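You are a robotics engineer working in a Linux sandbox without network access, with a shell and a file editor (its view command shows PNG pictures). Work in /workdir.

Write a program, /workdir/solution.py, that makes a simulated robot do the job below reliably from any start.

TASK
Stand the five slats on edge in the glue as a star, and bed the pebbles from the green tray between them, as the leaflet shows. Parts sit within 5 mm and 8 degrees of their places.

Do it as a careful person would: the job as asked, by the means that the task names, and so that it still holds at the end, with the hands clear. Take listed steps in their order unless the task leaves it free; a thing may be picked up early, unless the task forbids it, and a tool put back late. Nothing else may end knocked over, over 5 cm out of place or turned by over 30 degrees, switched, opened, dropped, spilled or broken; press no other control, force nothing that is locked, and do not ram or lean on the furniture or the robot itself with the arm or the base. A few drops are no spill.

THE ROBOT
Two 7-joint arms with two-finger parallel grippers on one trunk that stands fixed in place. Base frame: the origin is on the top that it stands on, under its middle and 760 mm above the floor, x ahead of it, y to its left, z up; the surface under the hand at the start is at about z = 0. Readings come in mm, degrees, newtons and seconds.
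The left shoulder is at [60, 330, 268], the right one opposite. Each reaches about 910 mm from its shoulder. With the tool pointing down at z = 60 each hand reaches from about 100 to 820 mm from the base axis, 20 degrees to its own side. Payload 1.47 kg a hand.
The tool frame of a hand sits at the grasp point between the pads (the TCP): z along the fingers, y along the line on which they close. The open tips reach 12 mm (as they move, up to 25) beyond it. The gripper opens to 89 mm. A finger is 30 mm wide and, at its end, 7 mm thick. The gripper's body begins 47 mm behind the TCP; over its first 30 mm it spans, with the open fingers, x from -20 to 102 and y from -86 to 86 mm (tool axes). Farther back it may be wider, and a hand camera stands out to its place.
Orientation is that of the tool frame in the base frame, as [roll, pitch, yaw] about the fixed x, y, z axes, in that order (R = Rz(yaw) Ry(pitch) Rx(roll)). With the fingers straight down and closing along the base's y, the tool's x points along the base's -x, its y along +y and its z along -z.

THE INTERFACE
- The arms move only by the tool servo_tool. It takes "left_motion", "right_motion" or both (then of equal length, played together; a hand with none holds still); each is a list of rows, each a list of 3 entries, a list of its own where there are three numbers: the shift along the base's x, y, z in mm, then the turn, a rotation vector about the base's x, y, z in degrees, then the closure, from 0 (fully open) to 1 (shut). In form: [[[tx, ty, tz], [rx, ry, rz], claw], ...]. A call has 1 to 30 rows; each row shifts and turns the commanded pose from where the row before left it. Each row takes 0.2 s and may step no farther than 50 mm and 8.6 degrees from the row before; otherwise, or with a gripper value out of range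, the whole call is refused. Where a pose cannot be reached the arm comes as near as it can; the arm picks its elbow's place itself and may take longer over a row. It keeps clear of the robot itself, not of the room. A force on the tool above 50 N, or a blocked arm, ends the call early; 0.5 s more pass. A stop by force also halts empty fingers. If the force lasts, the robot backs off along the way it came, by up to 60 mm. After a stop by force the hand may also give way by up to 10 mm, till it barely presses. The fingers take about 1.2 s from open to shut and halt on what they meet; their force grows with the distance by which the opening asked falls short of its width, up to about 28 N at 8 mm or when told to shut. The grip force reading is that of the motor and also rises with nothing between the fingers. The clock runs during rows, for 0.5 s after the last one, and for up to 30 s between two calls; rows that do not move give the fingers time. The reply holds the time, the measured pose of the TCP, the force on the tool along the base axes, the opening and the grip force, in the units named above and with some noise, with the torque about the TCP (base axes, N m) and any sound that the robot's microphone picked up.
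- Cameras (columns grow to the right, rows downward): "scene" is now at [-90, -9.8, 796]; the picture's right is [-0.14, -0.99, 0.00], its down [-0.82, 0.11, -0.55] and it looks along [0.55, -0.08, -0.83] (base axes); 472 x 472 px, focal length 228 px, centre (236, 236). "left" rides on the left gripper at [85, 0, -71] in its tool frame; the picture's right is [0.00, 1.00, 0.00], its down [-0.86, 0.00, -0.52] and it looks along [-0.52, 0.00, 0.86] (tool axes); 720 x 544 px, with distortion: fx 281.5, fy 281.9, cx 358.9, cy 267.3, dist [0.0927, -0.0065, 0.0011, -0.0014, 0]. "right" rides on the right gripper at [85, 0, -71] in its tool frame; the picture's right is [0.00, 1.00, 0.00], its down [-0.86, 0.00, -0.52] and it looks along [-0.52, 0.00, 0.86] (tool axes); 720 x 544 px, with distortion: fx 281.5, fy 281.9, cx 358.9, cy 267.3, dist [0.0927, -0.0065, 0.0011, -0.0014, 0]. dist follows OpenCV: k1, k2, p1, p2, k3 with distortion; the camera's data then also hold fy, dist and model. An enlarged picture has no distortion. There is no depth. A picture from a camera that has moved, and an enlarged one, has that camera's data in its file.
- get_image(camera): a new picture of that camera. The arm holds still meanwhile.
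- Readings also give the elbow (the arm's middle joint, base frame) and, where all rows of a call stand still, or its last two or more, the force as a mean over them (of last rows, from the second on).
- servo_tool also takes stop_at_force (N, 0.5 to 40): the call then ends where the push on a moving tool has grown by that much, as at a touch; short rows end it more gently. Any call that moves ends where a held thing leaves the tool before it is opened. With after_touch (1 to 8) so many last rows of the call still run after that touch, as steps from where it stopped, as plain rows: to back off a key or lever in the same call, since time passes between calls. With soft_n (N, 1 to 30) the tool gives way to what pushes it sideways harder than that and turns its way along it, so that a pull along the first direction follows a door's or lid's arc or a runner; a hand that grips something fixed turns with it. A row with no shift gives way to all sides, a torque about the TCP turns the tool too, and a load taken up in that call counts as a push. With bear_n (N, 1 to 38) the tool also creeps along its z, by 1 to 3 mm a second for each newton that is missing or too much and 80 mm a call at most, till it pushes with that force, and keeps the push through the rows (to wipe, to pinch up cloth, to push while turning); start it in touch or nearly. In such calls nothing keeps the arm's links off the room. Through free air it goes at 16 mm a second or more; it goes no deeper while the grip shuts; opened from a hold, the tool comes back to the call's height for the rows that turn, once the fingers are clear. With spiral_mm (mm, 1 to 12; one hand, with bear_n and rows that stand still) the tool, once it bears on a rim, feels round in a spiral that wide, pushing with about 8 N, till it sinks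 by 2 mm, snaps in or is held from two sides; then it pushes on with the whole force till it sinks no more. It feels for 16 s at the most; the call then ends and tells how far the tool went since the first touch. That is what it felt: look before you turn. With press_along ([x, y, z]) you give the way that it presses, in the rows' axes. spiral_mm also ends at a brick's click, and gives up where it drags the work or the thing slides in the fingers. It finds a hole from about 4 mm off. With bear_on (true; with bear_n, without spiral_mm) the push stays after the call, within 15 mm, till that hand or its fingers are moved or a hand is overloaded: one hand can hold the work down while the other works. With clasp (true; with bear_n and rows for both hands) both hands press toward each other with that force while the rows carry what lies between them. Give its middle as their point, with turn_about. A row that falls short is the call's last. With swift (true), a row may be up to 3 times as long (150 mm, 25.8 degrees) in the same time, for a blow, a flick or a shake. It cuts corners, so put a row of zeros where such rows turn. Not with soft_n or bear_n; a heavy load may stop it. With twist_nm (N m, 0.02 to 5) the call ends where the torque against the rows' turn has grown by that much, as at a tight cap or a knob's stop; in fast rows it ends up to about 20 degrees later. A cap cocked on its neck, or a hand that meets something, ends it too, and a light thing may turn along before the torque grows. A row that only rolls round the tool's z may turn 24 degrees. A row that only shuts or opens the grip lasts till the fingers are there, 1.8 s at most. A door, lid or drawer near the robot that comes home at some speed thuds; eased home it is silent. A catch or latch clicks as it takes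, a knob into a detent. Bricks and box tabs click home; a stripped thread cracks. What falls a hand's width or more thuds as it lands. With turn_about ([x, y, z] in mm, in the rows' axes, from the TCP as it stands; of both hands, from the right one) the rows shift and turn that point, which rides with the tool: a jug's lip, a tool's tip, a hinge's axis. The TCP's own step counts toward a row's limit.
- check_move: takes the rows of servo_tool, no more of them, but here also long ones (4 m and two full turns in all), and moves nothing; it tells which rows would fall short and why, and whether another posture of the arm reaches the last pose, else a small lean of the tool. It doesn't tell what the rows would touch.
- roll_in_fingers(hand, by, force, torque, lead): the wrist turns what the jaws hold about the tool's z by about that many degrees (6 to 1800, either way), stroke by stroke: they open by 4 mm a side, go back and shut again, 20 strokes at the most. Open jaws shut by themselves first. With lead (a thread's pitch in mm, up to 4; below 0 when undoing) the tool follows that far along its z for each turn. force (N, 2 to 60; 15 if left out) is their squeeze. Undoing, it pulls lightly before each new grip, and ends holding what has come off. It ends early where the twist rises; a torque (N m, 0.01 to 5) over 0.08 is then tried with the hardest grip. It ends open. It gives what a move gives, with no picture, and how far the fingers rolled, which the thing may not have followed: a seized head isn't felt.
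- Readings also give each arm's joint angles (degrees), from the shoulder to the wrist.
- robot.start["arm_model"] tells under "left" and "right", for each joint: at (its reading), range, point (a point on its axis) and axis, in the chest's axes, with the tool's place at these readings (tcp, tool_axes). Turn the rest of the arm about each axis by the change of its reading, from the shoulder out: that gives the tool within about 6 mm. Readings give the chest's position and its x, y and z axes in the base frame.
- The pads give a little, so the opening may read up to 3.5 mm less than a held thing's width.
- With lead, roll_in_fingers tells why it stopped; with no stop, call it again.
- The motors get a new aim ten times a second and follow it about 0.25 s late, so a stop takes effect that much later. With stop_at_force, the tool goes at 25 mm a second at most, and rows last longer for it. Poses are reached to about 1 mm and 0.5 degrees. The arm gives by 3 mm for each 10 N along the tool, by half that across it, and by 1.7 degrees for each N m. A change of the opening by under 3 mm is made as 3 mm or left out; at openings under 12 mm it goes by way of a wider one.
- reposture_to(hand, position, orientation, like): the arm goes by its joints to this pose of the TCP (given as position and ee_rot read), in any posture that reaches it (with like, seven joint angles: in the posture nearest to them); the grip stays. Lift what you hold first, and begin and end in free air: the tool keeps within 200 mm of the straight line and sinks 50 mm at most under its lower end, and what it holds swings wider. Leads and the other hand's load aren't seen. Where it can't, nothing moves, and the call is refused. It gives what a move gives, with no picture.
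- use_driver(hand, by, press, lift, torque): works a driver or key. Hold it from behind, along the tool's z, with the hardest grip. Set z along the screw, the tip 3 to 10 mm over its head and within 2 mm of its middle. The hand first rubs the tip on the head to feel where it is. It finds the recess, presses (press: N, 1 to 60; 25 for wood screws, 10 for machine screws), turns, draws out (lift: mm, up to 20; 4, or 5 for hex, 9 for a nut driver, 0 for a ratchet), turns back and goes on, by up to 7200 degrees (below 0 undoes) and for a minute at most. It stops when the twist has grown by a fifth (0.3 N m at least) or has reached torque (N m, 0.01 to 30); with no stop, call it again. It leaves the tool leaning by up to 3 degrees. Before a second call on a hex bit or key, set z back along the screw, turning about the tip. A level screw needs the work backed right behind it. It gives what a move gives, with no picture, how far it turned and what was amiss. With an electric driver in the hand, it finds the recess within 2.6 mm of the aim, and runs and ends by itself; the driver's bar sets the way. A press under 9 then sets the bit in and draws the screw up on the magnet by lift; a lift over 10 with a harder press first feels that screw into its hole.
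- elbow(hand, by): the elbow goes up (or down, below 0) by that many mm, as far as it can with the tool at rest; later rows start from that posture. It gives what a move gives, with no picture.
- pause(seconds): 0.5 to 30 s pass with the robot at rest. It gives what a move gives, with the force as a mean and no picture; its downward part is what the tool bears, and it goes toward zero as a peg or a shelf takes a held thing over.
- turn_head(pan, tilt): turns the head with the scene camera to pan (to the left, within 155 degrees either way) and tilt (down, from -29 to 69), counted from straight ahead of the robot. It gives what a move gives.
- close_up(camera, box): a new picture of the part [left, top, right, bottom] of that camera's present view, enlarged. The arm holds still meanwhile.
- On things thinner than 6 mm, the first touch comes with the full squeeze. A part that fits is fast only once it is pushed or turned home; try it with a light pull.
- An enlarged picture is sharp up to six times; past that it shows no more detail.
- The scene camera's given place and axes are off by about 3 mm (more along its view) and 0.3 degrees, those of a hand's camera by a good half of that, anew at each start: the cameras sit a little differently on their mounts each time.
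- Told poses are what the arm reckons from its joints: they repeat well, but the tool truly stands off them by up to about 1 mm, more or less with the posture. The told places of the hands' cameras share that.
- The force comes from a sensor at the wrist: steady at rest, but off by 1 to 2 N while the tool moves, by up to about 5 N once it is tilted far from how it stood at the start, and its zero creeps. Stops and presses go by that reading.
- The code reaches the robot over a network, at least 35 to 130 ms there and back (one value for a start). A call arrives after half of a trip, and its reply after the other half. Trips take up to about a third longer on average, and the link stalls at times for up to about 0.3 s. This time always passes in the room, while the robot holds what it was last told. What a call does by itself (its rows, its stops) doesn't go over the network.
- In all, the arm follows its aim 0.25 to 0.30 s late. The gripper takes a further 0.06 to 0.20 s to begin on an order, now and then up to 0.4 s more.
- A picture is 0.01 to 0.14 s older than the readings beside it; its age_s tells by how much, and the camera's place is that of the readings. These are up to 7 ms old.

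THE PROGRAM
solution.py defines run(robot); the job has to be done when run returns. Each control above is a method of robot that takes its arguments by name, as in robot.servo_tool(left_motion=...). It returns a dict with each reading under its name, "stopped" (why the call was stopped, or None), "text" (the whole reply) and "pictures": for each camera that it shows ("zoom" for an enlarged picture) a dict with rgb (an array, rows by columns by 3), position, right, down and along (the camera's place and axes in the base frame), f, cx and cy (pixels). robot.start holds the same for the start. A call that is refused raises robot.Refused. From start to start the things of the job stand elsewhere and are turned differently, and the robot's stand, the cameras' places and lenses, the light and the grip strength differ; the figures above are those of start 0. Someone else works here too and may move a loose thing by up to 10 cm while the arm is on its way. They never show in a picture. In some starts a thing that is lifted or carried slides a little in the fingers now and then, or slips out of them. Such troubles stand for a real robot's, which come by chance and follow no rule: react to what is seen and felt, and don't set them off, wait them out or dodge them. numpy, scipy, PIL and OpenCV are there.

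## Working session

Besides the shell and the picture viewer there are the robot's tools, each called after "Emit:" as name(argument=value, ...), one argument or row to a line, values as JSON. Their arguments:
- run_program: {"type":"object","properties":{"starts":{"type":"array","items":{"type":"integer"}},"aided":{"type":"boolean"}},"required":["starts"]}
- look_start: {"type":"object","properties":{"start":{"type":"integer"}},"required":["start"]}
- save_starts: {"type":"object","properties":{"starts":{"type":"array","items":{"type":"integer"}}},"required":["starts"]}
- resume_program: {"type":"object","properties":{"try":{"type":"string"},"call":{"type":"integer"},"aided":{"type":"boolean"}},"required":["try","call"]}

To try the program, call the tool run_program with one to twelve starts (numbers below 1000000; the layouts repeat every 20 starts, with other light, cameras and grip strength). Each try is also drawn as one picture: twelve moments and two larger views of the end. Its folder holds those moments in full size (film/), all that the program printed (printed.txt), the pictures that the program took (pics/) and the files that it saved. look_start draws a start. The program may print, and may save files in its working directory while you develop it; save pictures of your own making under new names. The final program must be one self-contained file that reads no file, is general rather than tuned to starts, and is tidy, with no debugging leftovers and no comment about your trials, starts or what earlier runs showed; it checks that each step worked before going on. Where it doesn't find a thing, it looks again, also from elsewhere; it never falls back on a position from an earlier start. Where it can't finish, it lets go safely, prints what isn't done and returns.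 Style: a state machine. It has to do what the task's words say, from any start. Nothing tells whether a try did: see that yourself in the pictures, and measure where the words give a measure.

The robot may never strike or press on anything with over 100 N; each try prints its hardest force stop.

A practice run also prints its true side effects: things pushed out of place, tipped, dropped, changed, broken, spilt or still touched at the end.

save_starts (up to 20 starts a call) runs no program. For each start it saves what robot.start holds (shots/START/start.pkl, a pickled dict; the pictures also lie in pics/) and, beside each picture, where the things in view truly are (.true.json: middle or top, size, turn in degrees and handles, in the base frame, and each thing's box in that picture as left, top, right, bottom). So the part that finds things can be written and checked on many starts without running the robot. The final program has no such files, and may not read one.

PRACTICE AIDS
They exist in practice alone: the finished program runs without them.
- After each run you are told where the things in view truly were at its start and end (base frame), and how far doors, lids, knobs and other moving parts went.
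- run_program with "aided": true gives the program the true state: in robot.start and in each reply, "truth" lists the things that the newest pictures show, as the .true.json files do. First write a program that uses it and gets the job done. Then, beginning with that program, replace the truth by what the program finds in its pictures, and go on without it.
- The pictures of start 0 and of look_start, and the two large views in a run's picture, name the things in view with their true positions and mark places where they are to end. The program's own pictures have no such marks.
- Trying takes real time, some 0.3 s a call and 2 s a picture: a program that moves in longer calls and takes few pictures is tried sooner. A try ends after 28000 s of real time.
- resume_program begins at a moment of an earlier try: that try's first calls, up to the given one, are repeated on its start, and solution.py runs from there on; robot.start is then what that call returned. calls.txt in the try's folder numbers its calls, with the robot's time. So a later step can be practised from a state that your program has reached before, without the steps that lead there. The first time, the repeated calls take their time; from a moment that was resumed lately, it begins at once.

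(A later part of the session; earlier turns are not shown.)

```bash
cd /workdir && wc -l core.py && awk 'length>120' core.py | head && sed -n 1,330p core.py
```

```text
1502 core.py
"""Pebble star: stands five slats on edge in the glue and beds fourteen pebbles between them.

The left hand sets the slats, the right hand the pebbles, in the leaflet's order. Lengths are in
mm and angles in degrees. A plane pose is (x, y, yaw); a hand's pose is (x, y, z, yaw, tilt, roll).
"""
from dataclasses import dataclass, replace
from enum import Enum, auto

import cv2
import numpy as np
from scipy import ndimage
from scipy.spatial import ConvexHull
from scipy.spatial.transform import Rotation

# ---------------------------------------------------------------- the things

GLUE_Z, RACK_Z, TRAY_Z, TABLE_Z = 8.3, 8.0, 4.0, 0.0
BOARD_EDGES = (95.0, 74.5, 96.7, 75.2)  # the glue's edges from the board's middle: +x, +y, -x, -y
SLAT_LENGTH, SLAT_THICKNESS, SLAT_HEIGHT = 110.0, 8.0, 21.3
TRAY_HALF, TRAY_WALL = np.array([89.0, 131.0]), 5.0
NO_RACK = np.array([[0.0, 0.0, 999.0]])  # an outline that is far from every point

ANGLES, RADIUS_STEP = np.arange(0.0, 360.0, 2.0), 0.05
RADII = np.arange(2.0, 22.0, RADIUS_STEP)
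TINT_WEIGHTS = np.float32([1, 2.5, 2.5])
PEBBLE_HEIGHT = {"red": 18.0, "tan": 17.0, "black": 16.0, "grey": 15.0}
PEBBLE_COLOUR = {"red": (0.45, 0.25, 0.21), "tan": (0.70, 0.66, 0.53),
                 "black": (0.19, 0.19, 0.19), "grey": (0.41, 0.44, 0.46)}
PEBBLE_SHAPE = {  # the outline from above: harmonics of its radius
    "red": (12.96, 0, .95 + .48j, -.67j, .06 + .16j, .15 - .22j, .03 + .05j, .05 - .02j),
    "tan": (13.05, 0, 1.25 + .26j, -.42 + .04j, .03 - .06j, -.01 - .04j, .06 + .10j, -.02 + .03j),
    "black": (11.52, 0, 1.35 - .03j, -.36 + .37j, .20 + .09j, -.03 + .01j, -.01 - .04j, -.03 + .02j),
    "grey": (11.03, 0, .29 - .27j, .24 - .01j, .02 - .02j, -.08 - .01j, -.08 - .03j, -.03 + .05j)}

QUARTERS = ((1, 1), (-1, 1), (1, -1), (-1, -1))
LEAFLET = (  # its steps in order: the kind of part and its poses on the board
    ("slat", [(0.0, 0.0, 90.0)]),
    ("slat", [(50.1 * a, 37.6 * b, 38.0 * a * b) for a, b in QUARTERS]),
    ("red", [(42.6, 0.0, 0.0), (-42.6, 0.0, 0.0)]),
    ("tan", [(75.2 * a, 19.8 * b, -90 - 20.0 * a * b) for a, b in QUARTERS]),
    ("black", [(20.3 * a, 42.6 * b, -90 - 14.5 * a * b) for a, b in QUARTERS]),
    ("grey", [(45.5 * a, 60.8 * b, -90 - 54.5 * a * b) for a, b in QUARTERS]))
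SLAT_EASE = np.array([1.8, 1.1])  # the diagonals keep this much farther from the middle
GOOD, ALLOWED = (3.7, 5.0), (4.5, 7.0)  # how far a part may be off its place, and turned
MOST_SWAY = 2.5  # how far a slat's ends may stand sideways, into the pebbles' room
MOST_TRIES, MOST_ROLLS = 8, 14  # for one place
MOST_PICKS, MOST_TROUBLES = 90, 30  # for the whole job

# ---------------------------------------------------------------- the robot

DOWN = np.diag([-1.0, 1.0, -1.0])
MOUNT = np.array([85.0, 0.0, -70.7])  # a hand's camera in the tool frame
MOUNT_AXES = np.array([[0, 1, 0], [-0.8563, 0, -0.5165], [-0.5165, 0, 0.8563]])
TIPS_IN_CAMERA = np.array([0.0, 18.46, 109.3])
FULL_OPENING, TIP_REACH, WRIST_LENGTH = 88.9, 25.3, 247.0
PAD_HALF, PLATE_HALF, PLATE_THICKNESS, BAR_HALF, BAR_THICKNESS = 15.0, 15.5, 7.0, 9.0, 13.3
HAND_CORNERS = np.array([(x, y * s) for x, y in ((-102, 45), (20, 45), (9, 70), (-9, 70)) for s in (1, -1)], float)
BACK_LIMIT = 585.0  # the leaflet and the heater stand behind this x
CARRY_Z = 76.0
HANDOVER = (350.0, 0.0, 100.0)  # where the hands meet
RELEASE_GAP = 1.3
LOOK_YAW = 180.0
LANE, LANE_HALF = np.array([-190.0, 0.0]), (18.0, 65.0)  # for rolling pebbles: before the board, off its paper
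ROLL_TILTS = (6.5, 2.5, 0.0)  # with too little tilt the pebble slides, with too much the fingertips do
ROLL_STROKE = 42.0


# ---------------------------------------------------------------- geometry

def heading(deg):
    a = np.radians(deg)
    return np.stack([np.cos(a), np.sin(a)], -1)


def turned(points, deg):
    p = np.asarray(points, float)
    c, s = np.cos(np.radians(deg)), np.sin(np.radians(deg))
    return np.stack([c * p[..., 0] - s * p[..., 1], s * p[..., 0] + c * p[..., 1]], -1)


def wrap(deg, period=360.0):
    return (deg + period / 2) % period - period / 2


def to_world(frame, points):
    return frame[..., :2] + turned(points, frame[..., 2])


def to_frame(frame, points):
    return turned(np.asarray(points) - frame[:2], -frame[2])


def compose(frame, pose):
    return np.append(to_world(frame, pose[:2]), frame[2] + pose[2])


def relative(frame, pose):
    return np.append(to_frame(frame, pose[:2]), pose[2] - frame[2])


def apart(a, b):
    return float(np.hypot(a[0] - b[0], a[1] - b[1]))


def at_height(points, z):
    p = np.asarray(points, float)
    return np.concatenate([p, np.broadcast_to(z, p.shape[:-1])[..., None]], -1)


def grid(centre, half, step, yaw=0.0):
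    a, b = (np.arange(-int(h / step), int(h / step) + 1) * step for h in half)
    return np.asarray(centre)[:2] + turned(np.stack(np.meshgrid(a, b, indexing="ij"), -1), yaw)


def box_distance(points, half):
    """Distance to a rectangle round the origin, below zero inside it."""
    d = np.abs(points) - half
    return np.linalg.norm(np.maximum(d, 0), axis=-1) + np.minimum(d.max(-1), 0)


def peak(values):
    """Where the values are highest along the last axis, between samples."""
    i = np.clip(np.argmax(values, -1), 1, values.shape[-1] - 2)[..., None]
    a, b, c = (np.take_along_axis(values, i + k, -1)[..., 0] for k in (-1, 0, 1))
    return i[..., 0] + np.clip((a - c) / np.minimum(2 * (a - 2 * b + c), -1e-9), -1, 1)


def radii_of(harmonics, angles=ANGLES):
    return np.real(np.exp(1j * np.radians(angles)[..., None] * np.arange(len(harmonics))) @ np.array(harmonics))


OUTLINES = {kind: np.array([radii_of(shape, side * (ANGLES - ANGLES[:, None])) for side in (1, -1)])
            for kind, shape in PEBBLE_SHAPE.items()}  # by the side that is up, the turn and the angle
OVALS = np.array([radii_of(((long + short) / 2, 0, (long - short) / 2), ANGLES - ANGLES[:90, None])
                  for long in (11.0, 12.5, 14.0) for short in (8.0, 9.5, 11.0)])


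@dataclass(eq=False)
class Part:
    kind: str
    pose: np.ndarray
    floor: float  # the height of what it rests on
    upright: bool = True  # a slat on edge, a pebble with its top side up
    exact: bool = False  # its turn has been measured
    fit: float = 1.0  # how well its outline showed in the picture, from 0 to 1
    traced: np.ndarray = None  # the radii of a pebble that does not lie flat

    @property
    def half(self):
        return np.array([SLAT_LENGTH, SLAT_THICKNESS if self.upright else SLAT_HEIGHT]) / 2

    @property
    def height(self):
        if self.kind == "slat":
            return SLAT_HEIGHT if self.upright else SLAT_THICKNESS
        return PEBBLE_HEIGHT[self.kind] * (1.0 if self.traced is None else 1.45)

    @property
    def radii(self):
        """A pebble's outline at ANGLES, in its own frame."""
        return OUTLINES[self.kind][0 if self.upright else 1, 0] if self.traced is None else self.traced

    def askew(self, yaw):
        """How far a pebble's length is turned from this yaw. A nearly round one never is."""
        x, y = 2 * (self.radii[:, None] * heading(2 * ANGLES)).mean(0)
        return wrap(self.pose[2] + np.degrees(np.arctan2(y, x)) / 2 - yaw, 180) if np.hypot(x, y) > 0.75 else 0.0

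    def distance(self, points):
        p = to_frame(self.pose, points)
        if self.kind == "slat":
            return box_distance(p, self.half)
        angle = np.degrees(np.arctan2(p[..., 1], p[..., 0]))
        return np.linalg.norm(p, axis=-1) - self.radii[np.rint(angle / 2).astype(int) % len(ANGLES)]

    def outline(self):
        if self.kind == "slat":
            return to_world(self.pose, np.linspace(np.array([-1, 1]) * self.half, self.half, 23)[:, None]
                            * [(1, 1), (1, -1)]).reshape(-1, 2)
        return to_world(self.pose, heading(ANGLES[::5]) * self.radii[::5, None])

    def gap(self, other):
        """The distance between two parts, below zero where they overlap."""
        return min(self.distance(other.outline()).min(), self.distance(other.pose[:2]))

    def error(self, pose):
        """How far it is from this pose, and how far turned."""
        return apart(self.pose, pose), abs(wrap(self.pose[2] - pose[2], 180 if self.kind == "slat" else 360))


@dataclass(eq=False)
class Place:
    step: int
    kind: str
    pose: np.ndarray  # on the board
    part: Part = None  # what lies there now
    tries: int = 0
    done: bool = False

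    @property
    def ease(self):
        """The shift on the board that leaves more room for the fingers between the slats."""
        return np.sign(self.pose[:2]) * SLAT_EASE * (self.kind == "slat")

    def judge(self, board, parts):
        """Finds its part among these. Once pebbles lie round it, one that has passed has wider limits."""
        pose = compose(board, self.pose)
        near = [part for part in parts if part.kind == self.kind and apart(part.pose, pose) < 15]
        self.part = part = min(near, key=lambda part: apart(part.pose, pose), default=None)
        lenient = self.tries >= 3 or self.done and any(other.kind != "slat" for other in parts)
        self.done = (part is not None and part.exact
                     and all(np.less_equal(part.error(pose), ALLOWED if lenient else GOOD)))
        if self.done and self.kind == "slat":
            ends = to_frame(board, to_world(part.pose, part.half * [(1, 0), (-1, 0)]))
            sway = np.abs(to_frame(self.pose, ends - self.ease)[:, 1]).max()
            self.done = part.upright and (lenient or sway < MOST_SWAY)


# ---------------------------------------------------------------- seeing

class View:
    """A picture, in units of the glue's white, and the camera that took it."""

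    def __init__(self, picture, position, white):
        self.image = picture["rgb"].astype(np.float32) / np.float32(white)
        self.position = np.array(position, float)
        self.axes = np.array([picture[k] for k in ("right", "down", "along")], float)
        self.focal = np.array([picture["f"], picture.get("fy", picture["f"])], float)
        self.centre = np.array([picture["cx"], picture["cy"]], float)
        self.dist = picture.get("dist")

    def slopes(self, points):
        q = (np.asarray(points, float) - self.position) @ self.axes.T
        return q[..., :2] / np.maximum(q[..., 2:], 1.0)

    def pixels(self, points):
        x, y = np.moveaxis(self.slopes(points), -1, 0)
        if self.dist is not None:
            k1, k2, p1, p2, k3 = self.dist
            r = np.minimum(x * x + y * y, 4.0)
            g = 1 + k1 * r + k2 * r ** 2 + k3 * r ** 3
            x, y = (x * g + 2 * p1 * x * y + p2 * (r + 2 * x * x),
                    y * g + p1 * (r + 2 * y * y) + 2 * p2 * x * y)
        return np.stack([x, y], -1) * self.focal + self.centre

    def at(self, pixels):
        uv = pixels.reshape(-1, pixels.shape[-2], 2).astype(np.float32)
        found = cv2.remap(self.image, uv, None, cv2.INTER_LINEAR, borderMode=cv2.BORDER_REPLICATE)
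        return found.reshape(pixels.shape[:-1] + (3,))

    def colours(self, points):
        return self.at(self.pixels(points))

    def sees(self, points):
        """Which points lie in the picture, and not where the fingers may hide them."""
        uv, (x, y) = self.pixels(points), np.moveaxis(self.slopes(points), -1, 0)
        inside = ((uv >= 0) & (uv <= np.array(self.image.shape[1::-1]) - 1)).all(-1)
        return inside & (y < np.clip(0.6 * np.abs(x) - 0.25, 0.12, 0.7))


def tints(colours):
    """Brightness and two tints; a shadow changes the first and hardly the others."""
    r, g, b = np.moveaxis(np.asarray(colours, np.float32), -1, 0)
    level = (r + g + b) / 3 + 0.06
    return np.stack([np.log(level), (r - b) / level, (g - (r + b) / 2) / level], -1)


def brightness(colours):
    return np.log(colours.mean(-1) + 0.06)


def brown(colours):
    """1 on the rack's brown, 0 on other colours."""
    r, g, b = np.moveaxis(colours, -1, 0)
    return np.clip(np.minimum(0.6 * (r - g), g - b) / ((r + g + b) / 3 + 0.04) / 0.12 - 0.17, 0, 1)


def paint(colours):
    """1 on the slats' paint, 0 on the rack and on light things."""
    return (1 - brown(colours)) * np.clip((0.45 - np.minimum(colours[..., 1], colours[..., 2] + 0.1)) / 0.15, 0, 1)


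def glue_edge(inner, outer):
    """How much two neighbouring colours look like the glue's edge, from 0 to 1."""
    return np.tanh(np.maximum(brightness(inner) - brightness(outer), 0) / 0.15)


def slat_edge(inner, outer):
    """The same for a slat's edge: paint within, a lighter or brown ground without, or any sharp change."""
    darker = (np.sqrt(np.abs(outer.min(-1))) - np.sqrt(np.abs(inner.min(-1)))) / 0.25
    browner = np.minimum(paint(inner), brown(outer))
    change = np.linalg.norm((tints(inner) - tints(outer)) * TINT_WEIGHTS, axis=-1) / 0.5
    return 0.6 * np.tanh(np.maximum(darker, 1.5 * browner).clip(0)) + 0.4 * np.tanh(change)


def likeness(colours, kind):
    """1 where the colour is that of such a pebble, 0 where it is far from it."""
    spread = (0.45, 0.3, 0.14) if kind == "red" else (0.45, 0.12, 0.09)
    return np.exp(-(((tints(colours) - tints(PEBBLE_COLOUR[kind])) / spread) ** 2).sum(-1) ** 2)


def fingertips(view):
    """The middle between the open fingertips, in the camera's axes."""
    offsets = np.linspace(-0.07, 0.07, 281)

    def edge(x, y, way):
        points = np.stack([x, y], -1)[:, None] + offsets[:, None] * np.array(way)
        shade = view.at(points * view.focal + view.centre).mean((0, 2))
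        return np.interp(peak(ndimage.gaussian_filter1d(shade, 3, order=1)), np.arange(len(offsets)), offsets)

    tips = []
    for side in (-1, 1):
        x, y = side * 0.425, 0.168
        down = np.linspace(0.025, 0.08, 24)
        for _ in range(3):
            x -= side * edge(x - side * 0.3 * down, y + down, (-side, 0))
            y -= edge(x + side * np.linspace(0.028, 0.05, 12), np.full(12, y), (0, -1))
        tips.append((x, y))
    tips = np.array(tips)
    return np.append(tips.mean(0), 1.0) * 92.0 / (tips[1, 0] - tips[0, 0])


def box_edges(reaches, top, bottom, camera, counts):
    """Rows (x, y, normal x, normal y, inner z, outer z) round a box as this camera sees it."""
    rows = []
    for k, reach in enumerate(reaches):
        normal, along = heading(90.0 * k), heading(90.0 * k + 90)
        spread = np.linspace(-1, 1, counts[k % 2]) * (0.9 * reaches[(k + 1) % 4] - 1)
        outer = bottom if camera @ normal > reach else top
        rows += [(*(reach * normal + t * along), *normal, top, outer) for t in spread]
    return np.array(rows)
```

```bash
cd /workdir && sed -n 330,700p core.py
```

```text
    return np.array(rows)


def board_edges():
    return box_edges(BOARD_EDGES, GLUE_Z, GLUE_Z, np.zeros(2), (30, 36))


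def slat_edges(slat, view):
    return box_edges(np.tile(slat.half, 2), slat.floor + slat.height, slat.floor,
                     to_frame(slat.pose, view.position[:2]), (7, 20))


def edge_fits(view, edges, measure, pose, offsets, width):
    """How well each edge point would fit, were it moved out by these offsets."""
    return measure(*(view.colours(at_height(to_world(
        pose, edges[:, None, :2] + (offsets + side * width)[:, None] * edges[:, None, 2:4]), z[:, None]))
        for side, z in ((-1, edges[:, 4]), (1, edges[:, 5]))))


def fit_edges(view, edges, measure, pose, reach, turn):
    """The pose near this one at which the edges fit best, and how well each point does."""
    cube = np.stack(np.meshgrid(*[np.linspace(-1, 1, 15)] * 3, indexing="ij"), -1).reshape(-1, 3)
    levers = np.vstack([edges[:, 2:4].T, np.radians(edges[:, 0] * edges[:, 3] - edges[:, 1] * edges[:, 2])])
    for span in (reach, reach, 0.8):
        moves = cube * (span, span, turn * span / reach)
        steps = np.rint(moves @ levers / 0.1).astype(int)
        offsets = np.arange(steps.min(), steps.max() + 1) * 0.1
        table = edge_fits(view, edges, measure, pose, offsets, max(0.5, span / 6))
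        fits = table[np.arange(len(edges)), steps - steps.min()].mean(-1)
        pose = compose(pose, moves[fits >= fits.max() - 0.003].mean(0))
    return pose, edge_fits(view, edges, measure, pose, np.zeros(1), 1.0)[:, 0]


def side_fits(edges, fits):
    return np.array([fits[edges[:, 2:4] @ heading(90.0 * k) > 0.5].mean() for k in range(4)])


def fit_board(view, pose):
    """The board's pose near this one, or None."""
    edges = board_edges()
    pose, fits = fit_edges(view, edges, glue_edge, pose, 6.0, 3.0)
    sides = side_fits(edges, fits)
    return pose if min(sides) > 0.18 and np.mean(sides) > 0.45 else None


def find_board(view, centre, half):
    """The board's rough pose in this region, or None: a white patch with a thin dark line round it."""
    best, step = (0.4, None), 2.0
    reach = np.hypot(*half) + 125
    for yaw in np.arange(-60.0, 61.0, 2.0):
        points = grid(centre, (reach, reach), step, yaw)
        shade = brightness(view.colours(at_height(points, GLUE_Z)))
        sides = []
        for axis, (across, along) in enumerate(((97, 75), (76, 95))):
            dip = np.minimum(*(np.roll(shade, k, axis) for k in (-3, 3))) - shade
            dip = np.tanh(ndimage.maximum_filter1d(dip, 3, axis).clip(0) / 0.06) * (shade > -0.8)
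            dip = ndimage.uniform_filter1d(dip, int(2 * along / step) - 4, 1 - axis)
            sides += [np.roll(dip, side * round(across / step), axis) for side in (1, -1)]
        white = ndimage.uniform_filter(1.0 * (shade > -0.5), (int(180 / step), int(140 / step)))
        fits = (np.min(sides, 0) + np.mean(sides, 0)) * (white > 0.25) * (box_distance(points - centre, half) < 0)
        if fits.max() > best[0]:
            best = fits.max(), np.append(points.reshape(-1, 2)[fits.argmax()], yaw)
    return best[1]


def register(view, board, slats):
    """The board's pose as this close view has it, by its edges and its slats, or None."""
    edges = [board_edges()]
    for slat in slats:
        own, pose = slat_edges(slat, view), relative(board, slat.pose)
        edges.append(np.column_stack([to_world(pose, own[:, :2]), -turned(own[:, 2:4], pose[2]), own[:, 5], own[:, 4]]))
    edges = np.vstack(edges)
    edges = edges[view.sees(at_height(to_world(board, edges[:, :2]), edges[:, 4]))]
    if len(edges) < 20:
        return board
    pose, fits = fit_edges(view, edges, glue_edge, board, 3.0, 0.6)
    return pose if fits.mean() > 0.25 and apart(pose, board) < 4 else None


def distinct(parts):
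    """The parts without those that overlap one that fits better."""
    kept = []
    for part in sorted(parts, key=lambda part: -part.fit):
        if all(part.gap(other) > -3 or part.kind == other.kind == "slat" and part.error(other.pose)[1] > 25
               for other in kept):
            kept.append(part)
    return kept


def fit_slat(view, slat, reach):
    """The slat, moved to where its edges fit best."""
    edges = slat_edges(slat, view)
    pose, fits = fit_edges(view, edges, slat_edge, slat.pose, reach, reach * 0.7)
    sides = side_fits(edges, fits)
    return replace(slat, pose=pose, exact=True, fit=min(sides.mean(), sides.min() + 0.4))


def find_slats(view, centre, half, floor_at, expected=(), least=0.62):
    """The slats in this region, on edge or flat."""
    slats = [seen for slat in expected if (seen := fit_slat(view, slat, 4.0)).fit > 0.5]
    points = grid(centre, np.add(half, 60), 2.0)
    lifted = at_height(points, GLUE_Z + SLAT_HEIGHT - 4)
    painted = (paint(view.colours(lifted)) * view.sees(lifted)).astype(np.float32)
    for slat in slats:
        painted[slat.distance(points) < 3] = 0
    cell = grid((0, 0), (60, 60), 2.0)
    yaws = np.arange(0.0, 180.0, 3.0)
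    fits = []
    for yaw in yaws:
        u, v = np.abs(np.moveaxis(turned(cell, -yaw), -1, 0))
        middle, flanks = ((u < 52) & (np.abs(v - shift) < 3.5) for shift in (0, 17))
        fits.append(cv2.filter2D(painted, -1, middle / middle.sum() - flanks / flanks.sum()))
    fits = np.array(fits) * (box_distance(points - centre[:2], half) < 0)
    best, turn = fits.max(0), yaws[fits.argmax(0)]
    for _ in range(12):
        i = np.unravel_index(best.argmax(), best.shape)
        if best[i] < 0.3:
            break
        pose = np.append(points[i], turn[i])
        floor = floor_at(view, pose, 45.0)
        slat = max((fit_slat(view, Part("slat", compose(pose, (along, 0, 0)), floor, upright), 8.0)
                    for along in (-14, 0, 14) for upright in (True, False)), key=lambda slat: slat.fit)
        if slat.fit > least:
            slats.append(slat)
            best[slat.distance(points) < 5] = 0
        best[Part("slat", pose, floor).distance(points) < 5] = 0
    return distinct(slats)


def large_patches(points, shown, least):
    """The points of a 1.5 mm grid in those patches of a colour that cover at least this area."""
    labels = ndimage.label(ndimage.binary_opening(shown, iterations=2))[0]
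    return points[(labels > 0) & (np.bincount(labels.ravel())[labels] * 1.5 ** 2 > least)]


def find_rack(view, centre):
    """The outline of as much of the brown rack as shows round this point, as the equations of its sides."""
    points = grid(centre, (110, 110), 1.5)
    lifted = at_height(points, RACK_Z)
    r, g, b = np.moveaxis(ndimage.gaussian_filter(view.colours(lifted), (1, 1, 0)), -1, 0)
    patch = large_patches(points, (r > 1.2 * g + 0.01) & (b < 1.08 * g) & view.sees(lifted), 800)
    return ConvexHull(patch).equations if len(patch) else NO_RACK


def rack_distance(rack, points):
    return (points @ rack[:, :2].T + rack[:, 2]).max(-1)


def find_tray(view, centre, half):
    """The pose of the green tray, or None."""
    points = grid(centre, half, 1.5)
    shades = tints(ndimage.gaussian_filter(view.colours(at_height(points, 12.0)), (1, 1, 0)))
    patch = large_patches(points, shades[..., 2] > 0.13, 10000)
    if not len(patch):
        return None
    middle, size, yaw = cv2.minAreaRect(patch.astype(np.float32))
    if size[0] > size[1]:
        size, yaw = size[::-1], yaw + 90
    return np.append(middle, wrap(yaw, 180)) if np.abs(np.array(size) - 2 * TRAY_HALF).max() < 14 else None


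def rim_strength(view, centre, z, blur):
    """How sharply the colour changes outward from a centre, at ANGLES and RADII, and the colours."""
    colours = view.colours(at_height(centre + heading(ANGLES)[:, None] * RADII[:, None], z))
    sigma = max(blur, 0.9 * np.linalg.norm(view.position - (*centre, z)) / view.focal[0]) / RADIUS_STEP
    change = ndimage.gaussian_filter(tints(colours) * TINT_WEIGHTS, (1.5, sigma, 0), (0, 1, 0),
                                     mode=("wrap", "nearest", "nearest"))
    return np.linalg.norm(change, axis=-1) * sigma, colours


def match_outline(view, outlines, centre, z, stages):
    """Which of the outlines fits best near this point: its index, that of its turn, and its centre."""
    centre, rays = np.array(centre[:2], float), np.arange(0, len(ANGLES), 3)
    for reach, stride, blur in stages:
        gain = np.tanh(rim_strength(view, centre, z, blur)[0] / 0.1).ravel()
        shifts = grid((0, 0), (reach, reach), reach / 6).reshape(-1, 2)
        starts = rays * len(RADII) + 0.5 + (shifts @ heading(ANGLES[rays]).T - RADII[0]) / RADIUS_STEP
        fits = np.array([[gain.take((starts + outline[rays] / RADIUS_STEP).astype(int), mode="clip").mean(-1)
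                          for outline in turns[::stride]] for turns in outlines])
        index, turn, shift = np.unravel_index(fits.argmax(), fits.shape)
        centre = centre + shifts[shift]
    return index, turn * stride, centre


def follow_rim(strength, outline, reach, basis, spread):
    """Bends an outline to the rim near it. Gives the basis' terms, the misses left and the rim's sharpness."""
    found = RADII[0] + RADIUS_STEP * peak(np.where(np.abs(RADII - outline[:, None]) < reach, strength, 0))
    gain = np.tanh(strength[np.arange(len(ANGLES)), np.rint((found - RADII[0]) / RADIUS_STEP).astype(int)] / 0.1)
    weights = gain
    for _ in range(6):
        terms = np.linalg.lstsq(basis * weights[:, None], (found - outline) * weights, rcond=None)[0]
        misses = found - outline - basis @ terms
        weights = gain / np.hypot(1, misses / spread)
    return terms, np.abs(misses), gain


def has_colour(colours, outline, kind):
    return likeness(np.median(colours[:, (RADII > 4) & (RADII < outline.min() - 1)], (0, 1)), kind) > 0.02


def fit_pebble(view, kind, centre, floor):
    """The flat-lying pebble that fits best near this point. Its turn is true only from straight above."""
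    z, rays = floor + PEBBLE_HEIGHT[kind] / 2, heading(ANGLES)
    swell = PEBBLE_HEIGHT[kind] / 2 * rays @ (centre[:2] - view.position[:2]) / (view.position[2] - z)
    outlines = np.hypot(OUTLINES[kind], swell)
    side, turn, centre = match_outline(view, outlines, centre, z, ((4.0, 6, 0.5), (1.2, 3, 0.25), (0.3, 2, 0.12)))
    strength, colours = rim_strength(view, centre, z, 0.1)
    outline = outlines[side, turn]
    slope = (np.roll(outline, 1) - np.roll(outline, -1)) / (2 * ANGLES[1])
    terms, misses, gain = follow_rim(strength, outline, 0.35, np.column_stack([rays, slope, np.ones(len(rays))]), 0.06)
    pose = np.append(centre + terms[:2], wrap(ANGLES[turn] + terms[2]))
    fit = np.percentile(gain, 20) * has_colour(colours, outline, kind)
    return Part(kind, pose, floor, side == 0, np.median(misses) < (0.055, 0.13)[side], fit)


def trace_pebble(view, kind, centre, floor):
    """A pebble that lies on its side or leans, by the smooth outline that shows round this point."""
    z = floor + 11.0
    index, turn, centre = match_outline(view, OVALS, centre, z, ((4.0, 8, 0.5), (1.2, 4, 0.35)))
    strength, colours = rim_strength(view, centre, z, 0.1)
    outline = OVALS[index, turn]
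    basis = np.column_stack([np.ones(len(ANGLES))] + [heading(k * ANGLES) for k in range(1, 5)])
    for reach in (1.2, 0.7, 0.35):
        terms, _, gain = follow_rim(strength, outline, reach, basis, 0.15)
        outline = np.clip(outline + basis @ terms, 6.0, 17.0)
    fit = np.percentile(gain, 25) * has_colour(colours, outline, kind)
    return Part(kind, np.append(centre, 0.0), floor, fit=fit, traced=outline)


def lies_alone(view, pebble):
    """Whether the ground round a pebble has plain stretches, unlike that in a heap of others."""
    ground = tints(view.colours(at_height(pebble.pose[:2] + 21 * heading(ANGLES), pebble.floor))) * TINT_WEIGHTS
    return np.percentile(np.linalg.norm(ground - np.roll(ground, 7, 0), axis=-1), 40) < 0.13


def ringed(colours):
    """How well an edge runs round each cell of a 1 mm grid, a pebble's radius away, from 0 to 1."""
    slopes, rims = np.stack(np.gradient(brightness(colours)), -1), []
    for way in heading(ANGLES[::10]):
        sharpness = np.tanh(np.abs(slopes @ way) / 0.04)
        rims.append(np.max([np.roll(sharpness, -np.rint(way * r).astype(int), (0, 1)) for r in (9.5, 11, 12.5)], 0))
    return np.percentile(rims, 25, axis=0)


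def find_pebbles(view, centre, half, floor_at, expected=(), slats=(), least=0.55):
    """The pebbles in this region."""
    pebbles = [seen for pebble in expected
               if (seen := fit_pebble(view, pebble.kind, pebble.pose, pebble.floor)).fit > 0.4]
    points = grid(centre, np.add(half, 18), 1.0)
    lifted = at_height(points, 14.0)
    colours = ndimage.gaussian_filter(view.colours(lifted), (1, 1, 0))
    free = np.min([part.distance(points) for part in [*slats, *pebbles]] + [np.full(points.shape[:2], 99.0)], 0)
    usable = view.sees(lifted) & (box_distance(points - centre[:2], half) < 0) & (free > 5)
    radius, rims = np.linalg.norm(grid((0, 0), (18, 18), 1.0), axis=-1), ringed(colours)
    for kind, (size, *_) in PEBBLE_SHAPE.items():
        disc, ring = radius < size - 2, np.abs(radius - size - 4) < 1.5
        like = likeness(colours, kind)
        within, without = (cv2.filter2D(shown, -1, patch / patch.sum())
                           for shown, patch in ((like, disc), (like * (free > 4), ring)))
        fits = usable * (within - np.minimum(without, 1.25 - rims))
        for _ in range(8):
            point = points.reshape(-1, 2)[fits.argmax()]
            if fits.max() < 0.35:
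                break
            pebble = fit_pebble(view, kind, point, floor_at(view, np.append(point, 0.0), 0.0))
            if pebble.fit <= least:
                pebble = trace_pebble(view, kind, point, pebble.floor)
            if (pebble.fit > least and all(pebble.gap(slat) > -4 for slat in slats)
                    and (pebble.floor in (GLUE_Z, TRAY_Z) or lies_alone(view, pebble))):
                pebbles.append(pebble)
            fits[np.linalg.norm(points - point, axis=-1) < 14] = 0
    return [replace(pebble, exact=False) for pebble in distinct(pebbles)]


# ---------------------------------------------------------------- planning

@dataclass
class Grasp:
    pose: np.ndarray  # the tool's plane pose in the part's frame
    width: float
    lift: float  # the fingertips above the part's underside
    gap: float  # each finger's room as it comes down, open
    cost: float


@dataclass
class Move:
    cost: float
    grasp: Grasp
    goal: np.ndarray
    floor: float
    place: Place = None  # None where the part is only set aside


class Surroundings:
    """What the fingers have to keep clear of."""

    def __init__(self, parts, board, rack, tray, mishaps):
        self.parts, self.board, self.rack, self.tray, self.mishaps = parts, board, rack, tray, mishaps
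        self.maps = {}

    def distances(self, points, z):
        """The distance from points at this height to the nearest thing."""
        room = np.full(points.shape[:-1], 50.0)
        middle = points.reshape(-1, 2).mean(0)
        reach = np.linalg.norm(points - middle, axis=-1).max()
        for part in self.parts:
            if part.floor + part.height > z - 1 and part.distance(middle) < reach:
                room = np.minimum(room, part.distance(points))
        if z < GLUE_Z + 0.5:
            room = np.minimum(room, box_distance(to_frame(self.board, points), BOARD_EDGES[2:]))
            room = np.minimum(room, rack_distance(self.rack, points))
        if self.tray is not None and z < 13.5:
            wall = box_distance(to_frame(self.tray, points), TRAY_HALF - 12) - 12 + TRAY_WALL / 2
            room = np.minimum(room, np.abs(wall) - TRAY_WALL / 2)
        return room

    def room(self, points, z):
        """The same for many points close together, read from a map."""
        centre = np.round(points.reshape(-1, 2)[::7].mean(0) / 20) * 20
        if (*centre, z) not in self.maps:
            self.maps[(*centre, z)] = self.distances(grid(centre, (80, 80), 0.8), z)
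        cells = np.moveaxis((points - centre + 80) / 0.8, -1, 0)
        return ndimage.map_coordinates(self.maps[(*centre, z)], cells, order=1, mode="nearest")

    def finger_room(self, tools, openings, z):
        """The fingers' least distance from anything, for each tool pose, with the tips at z."""
        room = []
        for half, inner, outer, rise in ((PLATE_HALF, 0.0, PLATE_THICKNESS, 0.0),
                                         (BAR_HALF, PLATE_THICKNESS, BAR_THICKNESS, 7.5)):
            x = np.r_[np.linspace(-half, half, 9), -half, half, -half, half]
            y = np.r_[[outer] * 9, [inner] * 2, [(inner + outer) / 2] * 2] + np.asarray(openings)[..., None] / 2
            y = np.concatenate([y, -y], -1)
            points = np.stack([np.broadcast_to(np.tile(x, 2), y.shape), y], -1)
            room.append(self.room(to_world(tools[..., None, :], points), z + rise).min(-1))
        return np.minimum(*room)

    def hand_fits(self, tools):
        """Whether the hand keeps off the tall things at the back and beside the tray's right edge."""
        corners = to_world(tools[..., None, :], HAND_CORNERS)
        fits = corners[..., 0].max(-1) < BACK_LIMIT
        if self.tray is not None:
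            beyond = -TRAY_HALF[1] - to_frame(self.tray, corners)[..., 1]
            fits &= (beyond < np.where(np.abs(HAND_CORNERS[:, 1]) > 60, 0, 35)).all(-1)
        return fits

    def distrust(self, tools):
        """A cost for tool poses like those at which something went wrong."""
        return sum(2.0 * (np.linalg.norm(tools[:, :2] - tool[:2], axis=-1) < 6)
                   * (np.abs(wrap(tools[:, 2] - tool[2], 180)) < 12) for tool in self.mishaps)


def pebble_grasps(pebble):
    """Ways to pinch a pebble, from the pads' middles out to their edges, which need less room beside it."""
    outline = heading(ANGLES) * pebble.radii[:, None]
    tangent = np.roll(outline, -2, 0) - np.roll(outline, 2, 0)
    grasps = []
    for angle in np.arange(0.0, 360.0, 5.0):
        along, across = turned(outline, -angle).T
        slopes = turned(tangent, -angle)
        for offset in (0, 4, 7, 10, 12, 14, 15, 16, 17):
            covered = along > offset - PAD_HALF
            ends = np.where(covered, across, -99).argmax(), np.where(covered, across, 99).argmin()
            width = across[ends[0]] - across[ends[1]]
            skew = abs(np.degrees(np.arctan2(along[ends[0]] - along[ends[1]], width)))
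            slope = max(np.degrees(np.arctan2(abs(slopes[k, 1]), abs(slopes[k, 0]))) for k in ends)
            margin = min(along[k] for k in ends) - (offset - PAD_HALF)
            if slope > 16 or skew > 16:
                continue
            cost = (skew / 9) ** 2 + (slope / 9) ** 2 + (max(0.0, 6 - margin) / 5) ** 2 + offset / 40
            point = turned((offset, (across[ends[0]] + across[ends[1]]) / 2), angle)
```

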